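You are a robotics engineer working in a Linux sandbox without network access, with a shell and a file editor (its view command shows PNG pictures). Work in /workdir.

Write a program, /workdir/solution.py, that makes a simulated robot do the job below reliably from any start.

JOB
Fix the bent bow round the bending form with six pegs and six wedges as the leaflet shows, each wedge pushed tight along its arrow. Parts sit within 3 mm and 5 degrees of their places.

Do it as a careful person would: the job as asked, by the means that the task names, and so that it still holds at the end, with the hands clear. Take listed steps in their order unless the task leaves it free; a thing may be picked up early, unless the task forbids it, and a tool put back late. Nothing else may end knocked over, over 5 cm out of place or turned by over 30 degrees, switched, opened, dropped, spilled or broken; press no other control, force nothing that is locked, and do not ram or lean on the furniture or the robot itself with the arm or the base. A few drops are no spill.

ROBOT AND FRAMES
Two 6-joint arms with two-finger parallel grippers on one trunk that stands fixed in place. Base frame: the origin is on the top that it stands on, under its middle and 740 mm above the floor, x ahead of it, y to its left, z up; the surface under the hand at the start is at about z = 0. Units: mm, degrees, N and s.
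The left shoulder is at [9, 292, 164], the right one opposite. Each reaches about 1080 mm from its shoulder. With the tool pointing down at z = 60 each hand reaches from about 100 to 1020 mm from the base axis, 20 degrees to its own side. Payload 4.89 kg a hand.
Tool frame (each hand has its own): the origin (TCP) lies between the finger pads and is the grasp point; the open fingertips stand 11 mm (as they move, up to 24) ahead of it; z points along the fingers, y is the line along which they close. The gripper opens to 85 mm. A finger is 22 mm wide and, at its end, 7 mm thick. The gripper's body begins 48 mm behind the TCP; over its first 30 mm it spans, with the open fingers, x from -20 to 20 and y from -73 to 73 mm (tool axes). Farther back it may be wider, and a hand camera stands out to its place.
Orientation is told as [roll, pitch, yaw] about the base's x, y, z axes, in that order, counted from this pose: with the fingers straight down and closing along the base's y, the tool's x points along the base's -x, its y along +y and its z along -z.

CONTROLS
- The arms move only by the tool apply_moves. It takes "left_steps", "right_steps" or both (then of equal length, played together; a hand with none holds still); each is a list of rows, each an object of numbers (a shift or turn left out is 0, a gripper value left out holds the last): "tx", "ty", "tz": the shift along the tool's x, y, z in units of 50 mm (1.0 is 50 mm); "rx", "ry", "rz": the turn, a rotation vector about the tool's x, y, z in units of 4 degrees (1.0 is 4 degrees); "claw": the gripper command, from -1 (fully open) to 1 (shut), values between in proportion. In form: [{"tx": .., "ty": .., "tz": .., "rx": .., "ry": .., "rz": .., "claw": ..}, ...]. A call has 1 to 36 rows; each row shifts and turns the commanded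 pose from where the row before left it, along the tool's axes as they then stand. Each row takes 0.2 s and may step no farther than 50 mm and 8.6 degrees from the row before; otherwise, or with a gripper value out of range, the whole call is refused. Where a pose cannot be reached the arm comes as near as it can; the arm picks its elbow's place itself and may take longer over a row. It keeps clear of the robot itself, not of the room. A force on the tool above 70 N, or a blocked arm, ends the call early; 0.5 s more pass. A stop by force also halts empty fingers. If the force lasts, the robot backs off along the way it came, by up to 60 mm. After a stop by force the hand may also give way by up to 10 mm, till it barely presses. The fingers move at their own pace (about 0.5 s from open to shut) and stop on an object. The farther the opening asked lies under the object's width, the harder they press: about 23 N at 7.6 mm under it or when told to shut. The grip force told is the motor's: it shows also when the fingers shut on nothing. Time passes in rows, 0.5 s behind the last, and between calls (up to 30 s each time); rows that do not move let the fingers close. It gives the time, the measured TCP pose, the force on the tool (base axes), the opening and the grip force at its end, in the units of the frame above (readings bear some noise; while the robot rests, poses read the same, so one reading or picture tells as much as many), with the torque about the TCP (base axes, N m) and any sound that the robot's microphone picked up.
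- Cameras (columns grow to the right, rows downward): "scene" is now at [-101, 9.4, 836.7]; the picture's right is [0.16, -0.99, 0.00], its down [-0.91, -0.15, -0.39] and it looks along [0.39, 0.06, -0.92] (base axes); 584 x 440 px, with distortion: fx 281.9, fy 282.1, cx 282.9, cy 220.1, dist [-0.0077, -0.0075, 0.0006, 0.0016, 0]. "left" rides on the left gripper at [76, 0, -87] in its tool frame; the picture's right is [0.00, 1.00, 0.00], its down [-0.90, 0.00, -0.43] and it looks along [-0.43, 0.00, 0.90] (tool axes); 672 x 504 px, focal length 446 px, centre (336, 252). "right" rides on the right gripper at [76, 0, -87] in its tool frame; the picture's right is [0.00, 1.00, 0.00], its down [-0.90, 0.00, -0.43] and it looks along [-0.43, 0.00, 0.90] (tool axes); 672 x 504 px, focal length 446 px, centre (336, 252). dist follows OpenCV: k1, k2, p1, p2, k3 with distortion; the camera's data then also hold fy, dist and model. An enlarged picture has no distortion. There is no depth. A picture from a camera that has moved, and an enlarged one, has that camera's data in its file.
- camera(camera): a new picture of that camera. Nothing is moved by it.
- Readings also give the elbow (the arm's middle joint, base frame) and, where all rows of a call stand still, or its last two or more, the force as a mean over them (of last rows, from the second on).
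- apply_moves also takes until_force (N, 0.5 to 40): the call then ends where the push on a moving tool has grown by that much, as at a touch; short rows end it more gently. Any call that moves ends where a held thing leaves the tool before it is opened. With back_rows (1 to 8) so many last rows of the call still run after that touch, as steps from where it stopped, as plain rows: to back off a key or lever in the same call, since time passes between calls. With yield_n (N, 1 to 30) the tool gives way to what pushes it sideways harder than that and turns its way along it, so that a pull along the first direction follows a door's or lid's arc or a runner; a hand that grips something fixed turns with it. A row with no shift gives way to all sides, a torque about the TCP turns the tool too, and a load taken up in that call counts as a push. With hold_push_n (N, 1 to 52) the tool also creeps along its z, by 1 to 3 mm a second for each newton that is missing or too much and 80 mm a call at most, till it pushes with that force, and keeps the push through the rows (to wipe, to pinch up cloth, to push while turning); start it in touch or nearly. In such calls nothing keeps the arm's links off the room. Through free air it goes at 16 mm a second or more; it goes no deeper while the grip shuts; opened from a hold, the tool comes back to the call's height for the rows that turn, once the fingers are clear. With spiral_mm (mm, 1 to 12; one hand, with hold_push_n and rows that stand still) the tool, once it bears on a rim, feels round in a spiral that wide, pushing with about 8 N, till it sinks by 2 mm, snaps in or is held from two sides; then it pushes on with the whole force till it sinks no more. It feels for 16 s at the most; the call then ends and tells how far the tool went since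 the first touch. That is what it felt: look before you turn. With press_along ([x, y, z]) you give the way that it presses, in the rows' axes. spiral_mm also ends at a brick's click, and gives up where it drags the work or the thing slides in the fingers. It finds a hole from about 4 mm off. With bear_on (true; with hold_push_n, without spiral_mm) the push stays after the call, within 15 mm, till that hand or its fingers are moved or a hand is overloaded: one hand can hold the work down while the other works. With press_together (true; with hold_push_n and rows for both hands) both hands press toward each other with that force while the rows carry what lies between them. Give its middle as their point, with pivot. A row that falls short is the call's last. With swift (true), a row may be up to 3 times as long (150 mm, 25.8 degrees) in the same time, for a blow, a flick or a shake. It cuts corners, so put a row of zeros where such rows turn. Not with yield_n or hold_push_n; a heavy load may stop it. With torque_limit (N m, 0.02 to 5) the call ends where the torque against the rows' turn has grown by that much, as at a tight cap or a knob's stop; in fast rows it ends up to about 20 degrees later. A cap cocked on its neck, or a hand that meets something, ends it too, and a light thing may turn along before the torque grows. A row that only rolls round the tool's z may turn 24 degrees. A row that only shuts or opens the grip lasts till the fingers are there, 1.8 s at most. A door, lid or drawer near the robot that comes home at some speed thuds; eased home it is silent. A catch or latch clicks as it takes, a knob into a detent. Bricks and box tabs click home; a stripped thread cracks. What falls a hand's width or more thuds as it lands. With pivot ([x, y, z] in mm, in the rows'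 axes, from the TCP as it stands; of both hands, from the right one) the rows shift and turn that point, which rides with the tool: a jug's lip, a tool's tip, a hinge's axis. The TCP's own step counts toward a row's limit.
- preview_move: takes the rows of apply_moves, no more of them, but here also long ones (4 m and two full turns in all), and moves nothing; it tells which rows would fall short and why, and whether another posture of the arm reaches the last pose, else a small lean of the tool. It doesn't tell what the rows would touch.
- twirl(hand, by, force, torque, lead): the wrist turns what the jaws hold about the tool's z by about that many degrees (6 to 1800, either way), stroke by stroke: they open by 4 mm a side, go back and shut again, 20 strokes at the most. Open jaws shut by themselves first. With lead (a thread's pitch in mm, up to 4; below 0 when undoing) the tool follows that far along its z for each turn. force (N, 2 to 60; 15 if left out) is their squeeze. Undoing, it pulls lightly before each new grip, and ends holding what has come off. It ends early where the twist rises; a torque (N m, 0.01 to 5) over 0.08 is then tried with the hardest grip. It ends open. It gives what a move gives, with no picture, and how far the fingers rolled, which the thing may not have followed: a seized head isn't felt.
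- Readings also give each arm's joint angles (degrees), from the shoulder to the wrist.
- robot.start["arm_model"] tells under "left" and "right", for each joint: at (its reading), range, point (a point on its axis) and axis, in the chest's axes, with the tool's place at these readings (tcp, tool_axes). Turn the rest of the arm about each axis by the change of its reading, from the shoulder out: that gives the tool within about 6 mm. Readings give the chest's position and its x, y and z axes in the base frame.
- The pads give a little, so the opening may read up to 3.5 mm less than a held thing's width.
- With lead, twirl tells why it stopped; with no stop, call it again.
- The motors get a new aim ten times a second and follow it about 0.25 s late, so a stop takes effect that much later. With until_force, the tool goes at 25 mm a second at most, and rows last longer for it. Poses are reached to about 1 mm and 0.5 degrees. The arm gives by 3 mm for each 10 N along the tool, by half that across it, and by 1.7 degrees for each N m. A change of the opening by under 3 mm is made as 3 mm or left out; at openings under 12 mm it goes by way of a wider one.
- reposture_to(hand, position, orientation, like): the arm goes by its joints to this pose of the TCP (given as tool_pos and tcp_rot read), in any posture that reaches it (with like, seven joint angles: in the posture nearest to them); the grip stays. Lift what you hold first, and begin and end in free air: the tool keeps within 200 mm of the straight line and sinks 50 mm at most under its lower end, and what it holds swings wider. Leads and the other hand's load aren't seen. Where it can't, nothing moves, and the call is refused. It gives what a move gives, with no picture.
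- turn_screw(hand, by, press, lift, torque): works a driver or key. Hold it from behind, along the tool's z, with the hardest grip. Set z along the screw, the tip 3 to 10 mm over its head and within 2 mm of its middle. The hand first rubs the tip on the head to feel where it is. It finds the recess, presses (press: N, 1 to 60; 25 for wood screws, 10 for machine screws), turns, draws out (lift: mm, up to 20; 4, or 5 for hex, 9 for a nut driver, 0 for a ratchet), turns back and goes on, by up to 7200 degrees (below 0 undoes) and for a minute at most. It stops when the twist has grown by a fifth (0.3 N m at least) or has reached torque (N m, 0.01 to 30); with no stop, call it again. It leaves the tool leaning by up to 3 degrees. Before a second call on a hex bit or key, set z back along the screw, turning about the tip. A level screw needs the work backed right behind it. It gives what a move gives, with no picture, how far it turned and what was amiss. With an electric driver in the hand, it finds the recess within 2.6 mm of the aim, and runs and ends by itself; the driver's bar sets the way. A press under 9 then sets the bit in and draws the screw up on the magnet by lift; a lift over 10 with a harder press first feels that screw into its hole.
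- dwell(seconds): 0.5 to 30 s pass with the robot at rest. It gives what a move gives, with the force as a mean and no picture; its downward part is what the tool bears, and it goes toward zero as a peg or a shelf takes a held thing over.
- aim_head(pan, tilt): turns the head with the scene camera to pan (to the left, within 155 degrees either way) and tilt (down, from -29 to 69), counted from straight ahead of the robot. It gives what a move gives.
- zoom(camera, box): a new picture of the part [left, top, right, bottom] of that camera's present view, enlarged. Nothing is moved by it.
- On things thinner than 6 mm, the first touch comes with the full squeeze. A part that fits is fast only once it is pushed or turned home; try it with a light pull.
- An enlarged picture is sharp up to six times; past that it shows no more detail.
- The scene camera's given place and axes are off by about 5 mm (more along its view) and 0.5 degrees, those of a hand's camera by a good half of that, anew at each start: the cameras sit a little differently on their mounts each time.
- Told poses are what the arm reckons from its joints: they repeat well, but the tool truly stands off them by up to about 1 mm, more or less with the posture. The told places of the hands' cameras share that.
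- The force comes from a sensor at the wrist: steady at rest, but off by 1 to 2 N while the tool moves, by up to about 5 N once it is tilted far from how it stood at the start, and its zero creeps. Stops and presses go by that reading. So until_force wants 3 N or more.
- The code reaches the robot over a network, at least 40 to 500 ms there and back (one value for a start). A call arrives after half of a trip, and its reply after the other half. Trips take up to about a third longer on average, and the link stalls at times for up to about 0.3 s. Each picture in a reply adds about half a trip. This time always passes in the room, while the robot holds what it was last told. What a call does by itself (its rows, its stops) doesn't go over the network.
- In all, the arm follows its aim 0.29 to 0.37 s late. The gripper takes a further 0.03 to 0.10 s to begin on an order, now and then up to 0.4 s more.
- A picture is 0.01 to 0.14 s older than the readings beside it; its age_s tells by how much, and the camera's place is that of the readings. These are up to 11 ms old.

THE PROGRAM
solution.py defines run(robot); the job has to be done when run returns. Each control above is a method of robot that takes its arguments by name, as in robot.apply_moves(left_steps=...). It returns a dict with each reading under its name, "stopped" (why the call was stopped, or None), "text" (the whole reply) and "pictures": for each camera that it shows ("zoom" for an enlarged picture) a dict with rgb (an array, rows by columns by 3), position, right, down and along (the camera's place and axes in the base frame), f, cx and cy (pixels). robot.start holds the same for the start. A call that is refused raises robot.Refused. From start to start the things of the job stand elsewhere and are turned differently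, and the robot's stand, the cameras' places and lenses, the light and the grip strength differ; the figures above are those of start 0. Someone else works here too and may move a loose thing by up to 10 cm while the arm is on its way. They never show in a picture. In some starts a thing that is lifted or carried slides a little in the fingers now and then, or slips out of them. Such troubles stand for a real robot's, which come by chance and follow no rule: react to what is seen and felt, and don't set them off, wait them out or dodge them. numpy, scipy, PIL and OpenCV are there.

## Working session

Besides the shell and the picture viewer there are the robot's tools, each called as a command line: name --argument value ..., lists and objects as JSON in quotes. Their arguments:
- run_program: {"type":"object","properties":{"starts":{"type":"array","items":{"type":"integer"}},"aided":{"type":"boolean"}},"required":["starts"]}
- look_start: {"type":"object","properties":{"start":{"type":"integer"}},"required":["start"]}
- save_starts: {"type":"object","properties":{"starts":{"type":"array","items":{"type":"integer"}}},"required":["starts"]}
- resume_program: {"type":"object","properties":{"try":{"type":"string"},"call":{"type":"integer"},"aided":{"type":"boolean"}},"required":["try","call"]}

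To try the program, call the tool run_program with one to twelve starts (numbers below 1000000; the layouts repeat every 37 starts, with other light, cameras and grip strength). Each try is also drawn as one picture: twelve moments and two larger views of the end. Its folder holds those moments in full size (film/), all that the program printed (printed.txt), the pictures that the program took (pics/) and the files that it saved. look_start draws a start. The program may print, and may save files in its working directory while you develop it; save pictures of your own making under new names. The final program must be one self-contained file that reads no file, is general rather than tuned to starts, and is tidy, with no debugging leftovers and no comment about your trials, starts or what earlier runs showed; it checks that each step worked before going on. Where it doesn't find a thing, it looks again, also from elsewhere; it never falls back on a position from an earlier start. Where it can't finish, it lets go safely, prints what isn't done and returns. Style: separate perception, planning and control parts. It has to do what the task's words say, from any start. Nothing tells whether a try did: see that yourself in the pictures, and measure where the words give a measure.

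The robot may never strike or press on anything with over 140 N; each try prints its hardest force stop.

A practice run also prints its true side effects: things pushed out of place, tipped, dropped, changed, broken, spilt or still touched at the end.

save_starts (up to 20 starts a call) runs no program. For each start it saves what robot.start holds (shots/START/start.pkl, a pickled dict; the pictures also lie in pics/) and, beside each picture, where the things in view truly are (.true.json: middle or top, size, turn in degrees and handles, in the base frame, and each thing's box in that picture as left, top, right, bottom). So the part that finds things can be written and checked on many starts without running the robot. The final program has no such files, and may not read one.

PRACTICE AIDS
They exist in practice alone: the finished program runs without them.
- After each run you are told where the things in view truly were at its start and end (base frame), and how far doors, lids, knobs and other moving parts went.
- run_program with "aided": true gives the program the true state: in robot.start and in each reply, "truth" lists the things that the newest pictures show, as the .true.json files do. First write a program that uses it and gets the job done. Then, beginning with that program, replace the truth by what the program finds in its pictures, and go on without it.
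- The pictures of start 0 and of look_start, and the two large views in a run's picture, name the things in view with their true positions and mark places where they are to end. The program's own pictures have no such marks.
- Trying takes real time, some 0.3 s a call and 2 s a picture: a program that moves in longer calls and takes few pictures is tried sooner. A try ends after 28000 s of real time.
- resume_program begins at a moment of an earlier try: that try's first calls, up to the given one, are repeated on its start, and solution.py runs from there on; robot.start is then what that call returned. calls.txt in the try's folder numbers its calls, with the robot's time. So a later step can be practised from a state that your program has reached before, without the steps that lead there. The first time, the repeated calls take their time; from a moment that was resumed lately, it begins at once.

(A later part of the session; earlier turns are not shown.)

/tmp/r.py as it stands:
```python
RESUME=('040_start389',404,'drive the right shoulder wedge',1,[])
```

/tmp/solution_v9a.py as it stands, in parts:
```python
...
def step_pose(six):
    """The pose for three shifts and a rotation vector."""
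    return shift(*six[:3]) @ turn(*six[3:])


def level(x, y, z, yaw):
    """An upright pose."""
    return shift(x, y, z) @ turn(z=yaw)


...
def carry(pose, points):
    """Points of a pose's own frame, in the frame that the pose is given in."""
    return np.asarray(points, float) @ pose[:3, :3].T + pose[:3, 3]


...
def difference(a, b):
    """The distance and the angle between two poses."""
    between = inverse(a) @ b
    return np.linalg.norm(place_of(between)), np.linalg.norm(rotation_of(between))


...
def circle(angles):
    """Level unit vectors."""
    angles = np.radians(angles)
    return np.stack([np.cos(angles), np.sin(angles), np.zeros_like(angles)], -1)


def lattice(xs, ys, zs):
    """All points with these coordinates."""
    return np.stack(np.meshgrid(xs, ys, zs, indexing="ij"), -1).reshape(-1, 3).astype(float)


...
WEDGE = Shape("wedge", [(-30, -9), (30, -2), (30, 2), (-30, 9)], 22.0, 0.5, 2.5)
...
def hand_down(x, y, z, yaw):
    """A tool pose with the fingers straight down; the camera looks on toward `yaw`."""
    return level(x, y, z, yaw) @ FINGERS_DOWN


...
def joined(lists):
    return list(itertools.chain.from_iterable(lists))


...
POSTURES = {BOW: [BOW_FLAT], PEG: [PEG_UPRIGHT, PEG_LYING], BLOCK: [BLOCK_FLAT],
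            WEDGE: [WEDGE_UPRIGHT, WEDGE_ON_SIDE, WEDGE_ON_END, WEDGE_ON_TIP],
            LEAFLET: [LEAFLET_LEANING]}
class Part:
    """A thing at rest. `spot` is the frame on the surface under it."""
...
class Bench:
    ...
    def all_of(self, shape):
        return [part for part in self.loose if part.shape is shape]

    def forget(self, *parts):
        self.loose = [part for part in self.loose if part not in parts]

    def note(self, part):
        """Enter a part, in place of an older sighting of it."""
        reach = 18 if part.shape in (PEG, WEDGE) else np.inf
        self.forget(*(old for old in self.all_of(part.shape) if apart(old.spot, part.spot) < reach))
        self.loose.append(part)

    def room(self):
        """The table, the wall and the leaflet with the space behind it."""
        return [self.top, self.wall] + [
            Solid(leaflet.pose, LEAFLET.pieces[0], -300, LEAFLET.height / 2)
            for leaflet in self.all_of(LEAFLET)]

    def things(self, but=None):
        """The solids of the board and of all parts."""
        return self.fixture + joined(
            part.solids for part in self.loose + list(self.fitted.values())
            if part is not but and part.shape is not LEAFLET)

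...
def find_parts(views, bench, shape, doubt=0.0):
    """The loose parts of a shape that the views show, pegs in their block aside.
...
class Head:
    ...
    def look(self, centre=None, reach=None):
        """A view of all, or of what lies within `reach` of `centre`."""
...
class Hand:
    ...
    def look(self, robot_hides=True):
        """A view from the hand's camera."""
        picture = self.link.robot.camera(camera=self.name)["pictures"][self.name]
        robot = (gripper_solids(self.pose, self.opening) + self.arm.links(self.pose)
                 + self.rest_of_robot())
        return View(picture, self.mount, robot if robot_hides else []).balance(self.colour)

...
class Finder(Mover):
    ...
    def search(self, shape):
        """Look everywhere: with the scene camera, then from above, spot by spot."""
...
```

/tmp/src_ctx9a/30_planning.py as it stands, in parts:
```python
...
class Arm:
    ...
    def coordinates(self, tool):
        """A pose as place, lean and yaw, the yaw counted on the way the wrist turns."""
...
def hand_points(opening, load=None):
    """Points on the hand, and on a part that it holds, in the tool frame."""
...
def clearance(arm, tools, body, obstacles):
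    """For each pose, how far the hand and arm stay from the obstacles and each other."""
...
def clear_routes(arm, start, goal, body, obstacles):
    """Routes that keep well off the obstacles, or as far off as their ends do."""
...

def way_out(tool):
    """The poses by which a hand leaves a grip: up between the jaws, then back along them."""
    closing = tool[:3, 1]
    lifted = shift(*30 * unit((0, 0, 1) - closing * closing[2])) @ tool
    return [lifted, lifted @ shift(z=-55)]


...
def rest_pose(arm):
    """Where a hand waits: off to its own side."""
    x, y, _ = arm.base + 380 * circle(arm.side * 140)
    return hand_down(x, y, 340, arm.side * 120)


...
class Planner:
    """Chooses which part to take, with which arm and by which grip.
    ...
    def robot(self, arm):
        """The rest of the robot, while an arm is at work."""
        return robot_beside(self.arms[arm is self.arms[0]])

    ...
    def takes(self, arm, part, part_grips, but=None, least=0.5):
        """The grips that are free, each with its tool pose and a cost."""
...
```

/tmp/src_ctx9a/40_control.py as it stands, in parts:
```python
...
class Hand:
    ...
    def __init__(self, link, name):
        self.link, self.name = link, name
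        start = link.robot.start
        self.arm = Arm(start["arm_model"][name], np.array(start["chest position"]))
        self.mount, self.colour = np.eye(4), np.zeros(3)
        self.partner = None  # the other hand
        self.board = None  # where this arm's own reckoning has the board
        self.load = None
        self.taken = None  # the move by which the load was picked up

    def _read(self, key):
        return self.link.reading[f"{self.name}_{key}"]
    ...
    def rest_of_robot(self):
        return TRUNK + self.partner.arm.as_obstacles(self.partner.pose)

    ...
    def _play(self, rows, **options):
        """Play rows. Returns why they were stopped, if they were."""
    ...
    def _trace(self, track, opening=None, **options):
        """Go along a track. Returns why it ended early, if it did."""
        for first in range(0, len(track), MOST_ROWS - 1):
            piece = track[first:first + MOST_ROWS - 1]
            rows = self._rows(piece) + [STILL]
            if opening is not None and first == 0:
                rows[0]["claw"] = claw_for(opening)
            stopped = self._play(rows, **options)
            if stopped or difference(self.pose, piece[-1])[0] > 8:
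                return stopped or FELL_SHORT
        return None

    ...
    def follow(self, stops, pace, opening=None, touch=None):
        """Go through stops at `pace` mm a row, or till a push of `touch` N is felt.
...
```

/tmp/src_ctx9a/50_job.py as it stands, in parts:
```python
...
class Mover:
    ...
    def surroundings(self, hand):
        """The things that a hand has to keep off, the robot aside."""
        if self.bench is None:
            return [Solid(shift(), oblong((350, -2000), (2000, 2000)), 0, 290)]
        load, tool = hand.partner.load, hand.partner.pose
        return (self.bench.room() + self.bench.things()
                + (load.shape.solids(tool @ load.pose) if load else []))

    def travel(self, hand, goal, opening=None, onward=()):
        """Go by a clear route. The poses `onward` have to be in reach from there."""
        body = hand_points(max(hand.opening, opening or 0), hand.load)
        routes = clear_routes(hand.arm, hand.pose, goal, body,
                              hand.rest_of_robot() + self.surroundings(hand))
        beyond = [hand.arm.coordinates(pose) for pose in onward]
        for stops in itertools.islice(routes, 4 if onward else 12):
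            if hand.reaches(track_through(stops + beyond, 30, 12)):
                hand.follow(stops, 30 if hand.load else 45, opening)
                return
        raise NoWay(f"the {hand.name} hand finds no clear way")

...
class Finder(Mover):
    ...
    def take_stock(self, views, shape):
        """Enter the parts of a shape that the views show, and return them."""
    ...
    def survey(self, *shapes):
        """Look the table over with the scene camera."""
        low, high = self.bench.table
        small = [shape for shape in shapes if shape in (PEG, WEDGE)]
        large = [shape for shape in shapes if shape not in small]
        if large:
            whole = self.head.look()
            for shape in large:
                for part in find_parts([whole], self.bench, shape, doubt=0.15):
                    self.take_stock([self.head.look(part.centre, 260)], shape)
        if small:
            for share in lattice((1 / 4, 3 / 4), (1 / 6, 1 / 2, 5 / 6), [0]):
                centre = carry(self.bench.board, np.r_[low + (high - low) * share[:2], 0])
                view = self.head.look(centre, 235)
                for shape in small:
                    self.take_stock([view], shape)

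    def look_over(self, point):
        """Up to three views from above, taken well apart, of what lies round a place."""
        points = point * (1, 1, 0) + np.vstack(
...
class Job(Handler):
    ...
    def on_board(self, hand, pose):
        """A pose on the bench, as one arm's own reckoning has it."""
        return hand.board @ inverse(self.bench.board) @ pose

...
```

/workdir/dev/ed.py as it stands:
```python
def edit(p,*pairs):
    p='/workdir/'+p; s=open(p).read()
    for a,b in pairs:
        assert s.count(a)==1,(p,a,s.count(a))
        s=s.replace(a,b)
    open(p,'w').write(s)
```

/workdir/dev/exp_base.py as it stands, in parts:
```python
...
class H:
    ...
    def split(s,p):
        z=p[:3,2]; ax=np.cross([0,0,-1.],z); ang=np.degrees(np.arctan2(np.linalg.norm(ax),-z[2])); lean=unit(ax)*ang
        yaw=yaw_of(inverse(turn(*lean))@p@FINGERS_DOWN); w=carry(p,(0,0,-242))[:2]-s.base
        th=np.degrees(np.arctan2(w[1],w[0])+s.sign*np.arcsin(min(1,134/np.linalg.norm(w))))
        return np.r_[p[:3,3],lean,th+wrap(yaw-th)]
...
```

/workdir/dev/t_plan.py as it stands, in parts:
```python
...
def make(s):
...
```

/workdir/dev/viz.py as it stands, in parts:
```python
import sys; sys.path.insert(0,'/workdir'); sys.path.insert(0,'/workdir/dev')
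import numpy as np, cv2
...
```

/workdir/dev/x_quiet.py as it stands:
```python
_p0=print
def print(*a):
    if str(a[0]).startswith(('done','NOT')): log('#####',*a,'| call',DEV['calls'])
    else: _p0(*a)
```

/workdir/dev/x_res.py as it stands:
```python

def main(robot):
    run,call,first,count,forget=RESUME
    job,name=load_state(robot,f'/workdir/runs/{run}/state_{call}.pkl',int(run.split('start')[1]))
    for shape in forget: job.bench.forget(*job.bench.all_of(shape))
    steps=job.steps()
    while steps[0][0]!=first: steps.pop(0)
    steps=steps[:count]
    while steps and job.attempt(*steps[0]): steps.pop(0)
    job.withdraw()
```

```bash
cd /workdir && cat > dev/bowstat.py <<'E'
import re,glob,sys
for f in sorted(sum((glob.glob(f'runs/{p}*/log.txt') for p in sys.argv[1:]),[])):
    L=[]
    for l in open(f):
        L.append(l)
        if 'done: lay the bow' in l or len(L)>400: break
    I=[i for i,l in enumerate(L) if 'load bow' in l]
    if len(I)<2: continue
    a,b=I[:2]; mv=[l for l in L[a:b] if ' rows ' in l]
    g=lambda l:re.search(r'\((\S+)\) yaw (\S+) tilt (\S+)',l).groups()
    h=lambda l:re.search(r'rows (\d+) (\[.*?\]) (\[.*?\]) F (\[.*?\])',l).groups()
    print(f.split('/')[1][:12],len(I),mv[-1].split()[2],*g(L[a]),'|',*h(mv[-2])[1:3],'|',*h(mv[-1])[1:],'|',*g(L[b]))
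E
python3 dev/bowstat.py 04 022 029 | tr -d ',' | cut -c1-190
```

```text
022_start50 4 r 377.946.494.5 -0.3 0.2 | [484.3 46.4 84.0] [-0.5 0.1 -89.6] | [484.5 45.5 66.6] [-0.7 0.0 -89.2] [-0.7 -1.7 1.2] | 377.345.352.3 -3.1 5.8
022_start60 2 r 377.546.193.2 0.2 0.4 | [484.5 46.5 83.3] [0.4 -0.1 -89.5] | [484.2 46.0 56.9] [0.0 -0.1 -89.9] [-0.4 -1.1 1.8] | 377.444.740.2 -0.2 0.2
022_start61 2 r 384.9-5.298.3 2.7 23.5 | [474.0 54.2 79.2] [1.0 -23.3 -61.3] | [473.9 54.1 56.6] [1.1 -23.2 -60.7] [-1.6 0.7 1.4] | 383.5-4.742.2 -0.1 0.2
022_start64 2 l 328.597.094.5 -0.7 0.3 | [434.4 96.2 83.5] [-0.2 0.0 90.4] | [435.7 96.2 57.6] [0.0 0.6 90.5] [1.2 0.2 0.2] | 327.995.240.9 -0.2 0.6
022_start65 2 r 379.547.294.6 -0.3 0.4 | [485.8 44.9 82.7] [0.1 0.0 -90.0] | [485.8 45.5 56.6] [0.1 0.2 -89.9] [-0.3 -0.5 0.8] | 377.845.340.1 0.2 0.1
022_start71 2 l 278.896.394.8 -0.3 0.2 | [384.0 96.5 83.2] [0.4 0.0 -89.1] | [384.2 96.4 57.4] [-0.1 -0.1 -89.2] [-0.1 0.1 1.7] | 277.995.440.5 -0.0 0.2
029_start14 2 l 378.145.493.7 0.1 0.3 | [484.6 45.8 83.0] [0.6 0.3 -89.7] | [484.8 45.4 57.0] [0.1 0.2 -89.7] [1.4 -0.6 0.1] | 378.345.340.3 0.2 0.2
029_start22 2 l 384.7-2.594.8 -0.5 0.1 | [484.1 23.9 83.1] [0.1 0.1 -74.8] | [484.4 23.7 56.8] [0.0 0.1 -74.7] [0.2 -0.9 -0.9] | 381.9-4.340.2 -0.4 0.2
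029_start8 2 r 378.1-56.195.8 -0.1 0.3 | [486.4 -54.9 82.5] [-0.1 0.0 -89.9] | [486.0 -54.6 56.5] [-0.2 -0.1 -89.7] [-0.3 0.2 0.8] | 378.5-54.439.8 0.2 1.2
040_start389 2 l 335.3-3.795.3 0.2 0.4 | [426.8 49.1 84.6] [-0.2 0.3 -59.7] | [426.9 49.2 58.2] [-0.2 -0.1 -59.7] [-1.0 0.2 0.9] | 334.4-4.240.6 0.2 0.3
040_start400 2 l 376.745.293.8 0.2 0.1 | [485.3 46.9 82.7] [0.2 0.0 -89.4] | [485.7 47.0 56.8] [0.0 0.0 -89.5] [-0.5 0.3 0.1] | 377.945.340.4 0.4 0.2
040_start401 2 l 384.043.093.6 0.6 0.3 | [475.6 98.7 82.9] [0.2 0.2 -59.6] | [476.1 98.6 56.7] [0.1 0.0 -59.9] [-0.5 0.1 2.2] | 383.344.040.3 0.0 0.3
040_start402 2 l 378.844.593.9 -0.0 0.3 | [485.0 46.1 84.0] [-0.1 -0.1 -89.5] | [485.4 46.1 58.1] [-0.1 0.4 -89.6] [-0.1 -0.4 0.3] | 377.844.340.5 0.1 0.1
040_start403 2 l 379.245.592.9 -0.2 0.3 | [486.2 47.0 83.3] [0.1 0.0 90.7] | [486.0 46.7 56.8] [-0.3 -0.1 91.0] [-0.7 0.3 0.7] | 378.943.840.3 0.0 0.1
040_start405 2 l 379.944.996.5 -0.4 0.4 | [485.0 45.9 82.6] [-0.2 -0.3 -89.9] | [484.9 45.8 57.1] [-0.1 -0.2 -89.8] [-0.2 -0.1 0.8] | 378.144.240.5 -0.1 0.1
040_start406 2 l 377.146.190.5 0.7 1.0 | [484.9 43.8 86.3] [-0.3 -0.2 -90.2] | [484.9 45.2 61.9] [-0.3 -0.3 -90.2] [-0.6 -0.2 0.8] | 377.346.041.2 0.5 0.3
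043_start444 2 r 377.044.293.2 0.4 0.1 | [483.6 45.6 83.5] [0.0 0.2 -89.6] | [483.4 45.9 57.1] [0.1 0.2 -89.9] [-0.6 -0.2 1.0] | 377.945.339.9 0.4 0.0
043_start446 2 l 378.047.089.3 -2.9 1.1 | [484.4 49.7 84.7] [-0.5 -0.1 -87.3] | [485.0 49.4 59.7] [-0.5 -0.1 -87.3] [-1.0 -0.2 1.3] | 376.844.039.7 -0.1 1.4
043_start448 2 l 377.294.794.0 -0.1 0.2 | [484.7 95.6 83.3] [-0.1 0.6 -89.9] | [484.9 95.5 57.7] [0.0 0.2 -89.8] [0.4 0.6 1.2] | 378.693.439.3 0.0 0.8
043_start463 4 l 332.0-2.694.6 -0.5 0.3 | [426.4 50.1 82.5] [-0.4 0.2 -58.9] | [426.3 50.2 65.3] [-0.8 0.3 -58.8] [0.4 0.2 1.1] | 333.3-5.150.6 -0.3 4.5
043_start466 2 l 381.3-3.396.0 -0.4 0.4 | [484.9 23.6 82.7] [0.1 0.3 -74.7] | [484.3 24.4 56.5] [0.1 -0.1 -74.6] [-0.5 0.9 4.3] | 380.7-4.340.4 -0.2 0.3
043_start467 8 r 378.645.194.9 -0.3 0.4 | [485.2 44.6 83.8] [-0.2 0.0 -90.2] | [485.0 45.8 64.8] [-1.3 0.0 -89.7] [0.4 3.6 -0.2] | 377.544.454.4 -0.3 3.0
043_start468 2 r 385.5-3.295.8 2.0 20.6 | [473.6 54.1 81.7] [0.4 -20.4 -60.0] | [473.7 54.1 56.7] [0.2 -20.8 -60.0] [0.0 0.5 1.2] | 384.1-3.941.2 0.1 0.2
043_start470 2 l 380.045.893.3 -0.0 0.3 | [484.0 73.9 83.8] [-0.5 0.2 105.2] | [484.4 74.0 57.3] [0.0 0.0 105.3] [-0.5 0.1 3.5] | 381.045.840.8 0.3 0.4
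043_start474 2 l 377.045.194.8 -0.4 0.1 | [484.4 45.6 83.1] [-0.1 -0.3 -89.5] | [485.8 45.8 57.0] [0.0 -0.3 -89.5] [0.1 -0.2 0.3] | 378.944.139.6 0.3 1.2
043_start476 2 l 378.944.994.9 -0.4 0.0 | [485.7 44.3 82.5] [0.3 0.0 -90.1] | [484.6 44.4 56.7] [-0.1 0.0 -89.7] [-0.1 1.4 -0.1] | 377.144.040.3 0.4 0.2
043_start478 2 l 276.294.993.9 -0.0 0.2 | [384.7 94.9 83.6] [0.2 0.3 -89.8] | [385.3 94.8 57.1] [-0.2 -0.3 -89.9] [0.5 -0.5 0.7] | 276.994.440.4 -0.2 0.3
043_start480 2 l 379.946.895.4 -0.7 0.3 | [484.6 46.5 83.4] [0.2 -0.1 -89.6] | [485.8 45.7 57.2] [0.1 -0.1 -89.4] [0.9 0.1 0.9] | 379.044.940.5 0.0 0.2
```

```bash
cd /workdir && python3 - <<'E'
import sys; sys.path.insert(0,'/workdir/dev')
from ed import edit
edit('src/30_planning.py',
('''def way_out(tool):''','''def roundabout_routes(arm, start, goal, body, obstacles, last_start):
    """Clear routes, and then those by way of where the hand came from or of open space."""
    yield from clear_routes(arm, start, goal, body, obstacles)
    hubs = [hand_down(*(arm.base + 380 * circle(heading))[:2], 330, heading)
            for heading in (-45 * arm.side, 45 * arm.side)]
    for hub in [last_start] + hubs:
        for there in itertools.islice(clear_routes(arm, start, hub, body, obstacles), 1):
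            for onward in itertools.islice(clear_routes(arm, hub, goal, body, obstacles), 1):
                yield there + onward[1:]


def way_out(tool):'''))
edit('src/40_control.py',
('''        self.taken = None  # the move by which the load was picked up
''','''        self.taken = None  # the move by which the load was picked up
        self.last_start = self.pose  # where its last journey began
'''),
('''            stopped = self._play(rows, **options)
            if stopped or difference(self.pose, piece[-1])[0] > 8:
''','''            allowed = 8 + 0.015 * difference(self.pose, piece[-1])[0]
            stopped = self._play(rows, **options)
            if stopped or difference(self.pose, piece[-1])[0] > allowed:
'''))
edit('src/50_job.py',
('''        routes = clear_routes(hand.arm, hand.pose, goal, body,
                              hand.rest_of_robot() + self.surroundings(hand))
''','''        routes = roundabout_routes(hand.arm, hand.pose, goal, body,
                                   hand.rest_of_robot() + self.surroundings(hand), hand.last_start)
'''),
('''                hand.follow(stops, 30 if hand.load else 45, opening)
''','''                hand.last_start = hand.pose
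                hand.follow(stops, 30 if hand.load else 45, opening)
'''))
E
export OMP_NUM_THREADS=1 OPENBLAS_NUM_THREADS=1; ./build.sh; cat > dev/t_dead.py <<'E'
from t_plan import *
import multiprocessing
def one(seed):
    rng=np.random.default_rng(seed); bench,A,v=make(int(rng.integers(37))); P=Planner(bench,A,[])
    bench.forget(*bench.all_of(WEDGE))
    posture=POSTURES[WEDGE][rng.integers(4)]
    while True:
        p=np.array([rng.uniform(-40,330),rng.uniform(-580,200),0]); part=Part(posture,level(*p,rng.uniform(0,360)))
        if not bench.on_board(p) and np.hypot(*p[:2])>90 and np.hypot(p[0]-60,p[1]+420)>100: break
    out=[]
    for arm in A:
        T=list(P.takes(arm,part,posture.shifting+joined(g for _,g in posture.turning)))
        obst=bench.room()+bench.things()+P.robot(arm)
        for k in rng.permutation(len(T))[:2]:
            g,take,_=T[k]; h=way_out(take)[-1]@step_pose(rng.normal(0,.4,6)); body=hand_points(g.opening); t=time.time()
            direct=any(clear_routes(arm,h,rest_pose(arm),body,obst))
            ok=direct or any(roundabout_routes(arm,h,rest_pose(arm),body,obst,rest_pose(arm)))
            out.append((direct,ok,seed,arm.side,arm.coordinates(h).round(),bool(arm.posture(h)[0]),time.time()-t))
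    return out
if __name__=='__main__':
    cv2.setNumThreads(1)
    with multiprocessing.Pool(2) as Q: R=sum(Q.map(one,range(int(sys.argv[1]))),[])
    print(len(R),'direct',sum(r[0] for r in R),'ok',sum(r[1] for r in R),'max t',max(r[-1] for r in R))
    for r in R:
        if not r[1]: print(r[2:])
E
time python3 dev/t_dead.py 160
```

```text
558 direct 511 ok 549 max t 12.118995904922485
(28, np.float64(1.0), array([ -54., -291.,  134.,  -24.,  -25.,  -44.]), True, 7.354414939880371)
(28, np.float64(1.0), array([ -54., -291.,  135.,  -25.,  -26., -225.]), True, 7.587950706481934)
(76, np.float64(1.0), array([ -28., -296.,  134.,  -27.,  -12.,  -68.]), True, 8.822202444076538)
(122, np.float64(1.0), array([ -18., -274.,  134.,   -8.,  -29., -195.]), True, 7.980927228927612)
(142, np.float64(1.0), array([   8., -288.,  102.,  -16.,  -36.,  -22.]), True, 12.118995904922485)
(142, np.float64(1.0), array([   8., -288.,  101.,  -15.,  -37., -202.]), True, 11.219117164611816)
(144, np.float64(1.0), array([ -48., -300.,  127.,  -33.,  -22., -237.]), True, 8.883645296096802)
(144, np.float64(1.0), array([ -48., -300.,  127.,  -34.,  -22.,  -57.]), True, 9.383848667144775)
(150, np.float64(1.0), array([ -25., -296.,  107.,  -35.,  -20.,  -60.]), True, 8.65034556388855)
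real	4m20.559s
user	7m33.655s
sys	0m1.635s
```

```bash
cd /workdir && python3 - <<'E'
import sys; sys.path.insert(0,'/workdir/dev')
from ed import edit
edit('src/30_planning.py',
('''    hubs = [hand_down(*(arm.base + 380 * circle(heading))[:2], 330, heading)
            for heading in (-45 * arm.side, 45 * arm.side)]
    for hub in [last_start] + hubs:
''','''    hubs = np.array([last_start] + [hand_down(*(arm.base + 380 * circle(heading))[:2], 330, heading)
                                    for heading in (-45 * arm.side, 45 * arm.side)])
    for hub in hubs[clearance(arm, hubs, body, obstacles) > 4]:
'''))
E
awk 'length>100' src/*.py; echo "RESUME=('043_start476',360,'drive the right shoulder wedge',1,[])" > /tmp/r.py; ./build.sh dev/tail.py dev/x_res.py /tmp/r.py; grep -n 'find wedge' runs/043_start476/log.txt | sed -n 7,12p | cut -c1-460
```

```text
121:  find wedge [('WEDGE_UPRIGHT', '(127.7,-136.9,0.0) yaw -23.5 tilt 0.0', []), ('WEDGE_UPRIGHT', '(282.2,-303.8,0.0) yaw -35.0 tilt 0.0', []), ('WEDGE_UPRIGHT', '(305.8,-211.6,-0.0) yaw 79.7 tilt 0.0', []), ('WEDGE_UPRIGHT', '(367.1,-334.9,-0.0) yaw 28.1 tilt 0.0', []), ('WEDGE_UPRIGHT', '(70.2,-250.6,-0.0) yaw -4.6 tilt 0.0', []), ('WEDGE_UPRIGHT', '(334.8,-406.6,-0.0) yaw 157.6 tilt 0.0', [])]
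127:  find wedge [('WEDGE_UPRIGHT', '(127.6,-136.9,0.0) yaw -23.5 tilt 0.0', []), ('WEDGE_UPRIGHT', '(305.8,-211.6,-0.0) yaw 79.7 tilt 0.0', []), ('WEDGE_ON_SIDE', '(68.9,-255.8,-0.0) yaw 167.9 tilt 0.0', [])]
129:  find wedge []
135:  find wedge [('WEDGE_UPRIGHT', '(282.0,-303.9,0.0) yaw -35.0 tilt 0.0', []), ('WEDGE_UPRIGHT', '(305.4,-211.7,0.0) yaw 79.5 tilt 0.0', []), ('WEDGE_UPRIGHT', '(366.6,-334.9,-0.0) yaw 28.4 tilt 0.0', []), ('WEDGE_UPRIGHT', '(334.4,-406.6,-0.0) yaw 157.4 tilt 0.0', [])]
138:  find wedge [('WEDGE_UPRIGHT', '(305.8,-211.9,-0.0) yaw 80.7 tilt 0.0', [])]
140:  find wedge []
```

resume_program --try "043_start476" --call 360

```text
start 476: the program ran to its end; ended at 679 s after 42 calls; force stops 0; side effects: none; picture: runs/044_start476/film.png
truly, at the start (base frame, mm): bent oak bow middle [345.0, 408.0, 10.0], turned -149.0 degrees; walnut peg middle [444.0, -239.0, 40.0], turned -67.0 degrees; cherry wedge middle [283.0, -304.0, 11.0], turned -35.0 degrees; walnut peg middle [464.0, -285.0, 40.0], turned -67.0 degrees; cherry wedge middle [306.0, -211.0, 11.0], turned 80.0 degrees; walnut peg middle [484.0, -331.0, 40.0], turned -67.0 degrees; cherry wedge middle [368.0, -335.0, 11.0], turned 29.0 degrees; walnut peg middle [490.0, -220.0, 40.0], turned -67.0 degrees; cherry wedge middle [336.0, -406.0, 11.0], turned 158.0 degrees; walnut peg middle [510.0, -266.0, 40.0], turned -67.0 degrees; cherry wedge middle [71.0, -251.0, 11.0], turned -4.0 degrees; walnut peg middle [530.0, -311.0, 40.0], turned -67.0 degrees; cherry wedge middle [128.0, -137.0, 11.0], turned -23.0 degrees; leaflet middle [639.0, 103.0, 133.0], turned -90.0 degrees; peg block middle [487.0, -275.0, 13.0], turned -67.0 degrees
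truly, at the end (base frame, mm): bent oak bow middle [361.0, 45.0, 40.0], turned -90.0 degrees; walnut peg middle [476.0, 94.0, 39.0], turned -63.0 degrees; cherry wedge middle [464.0, 2.0, 41.0], turned -118.0 degrees; walnut peg middle [394.0, 171.0, 39.0], turned -64.0 degrees; cherry wedge middle [464.0, 87.0, 41.0], turned 117.0 degrees; walnut peg middle [476.0, -4.0, 39.0], turned -57.0 degrees; cherry wedge middle [295.0, -75.0, 41.0], turned 173.0 degrees; walnut peg middle [294.0, 178.0, 39.0], turned -66.0 degrees; cherry wedge middle [392.0, 158.0, 41.0], turned 167.0 degrees; walnut peg middle [294.0, -88.0, 39.0], turned -48.0 degrees; cherry wedge middle [391.0, -68.0, 41.0], turned -168.0 degrees; walnut peg middle [394.0, -81.0, 39.0], turned -59.0 degrees; cherry wedge middle [296.0, 165.0, 41.0], turned -173.0 degrees
done: drive the right shoulder wedge
```

```bash
cd /workdir && python3 - <<'E'
import sys; sys.path.insert(0,'/workdir/dev')
from ed import edit
edit('src/50_job.py',
('''        if small:
            for share in lattice((1 / 4, 3 / 4), (1 / 6, 1 / 2, 5 / 6), [0]):
                centre = carry(self.bench.board, np.r_[low + (high - low) * share[:2], 0])
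                view = self.head.look(centre, 235)
                for shape in small:
                    self.take_stock([view], shape)
''','''        if small:
            half = (high - low) / (4, 6)
            for cell in lattice((1, 3), (1, 3, 5), [0]):
                centre = carry(self.bench.board, np.r_[low + half * cell[:2], 0])
                view = self.head.look(centre, half.max() + 35)
                for part in joined(find_parts([view], self.bench, shape) for shape in small):
                    if (np.abs(part.centre - centre)[:2] < half + 10).all():  # else it may be cut
                        self.bench.note(part)
'''))
E
awk 'length>100' src/*.py; ./build.sh dev/tail.py dev/x_quiet.py; grep -h '  table' runs/043*/log.txt | cut -c1-80 | sort | uniq -c
```

```text
      2   table (array([-400, -600]), array([390, 600]))
      1   table (array([-400, -600]), array([390, 610]))
      1   table (array([-400, -600]), array([400, 610]))
      1   table (array([-400, -610]), array([390, 600]))
      2   table (array([-400, -610]), array([400, 610]))
      1   table (array([-410, -600]), array([400, 600]))
      1   table (array([-410, -600]), array([400, 610]))
      1   table (array([-410, -610]), array([390, 610]))
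      1   table (array([-410, -610]), array([400, 620]))
      1   table (array([-410, -620]), array([400, 610]))
```

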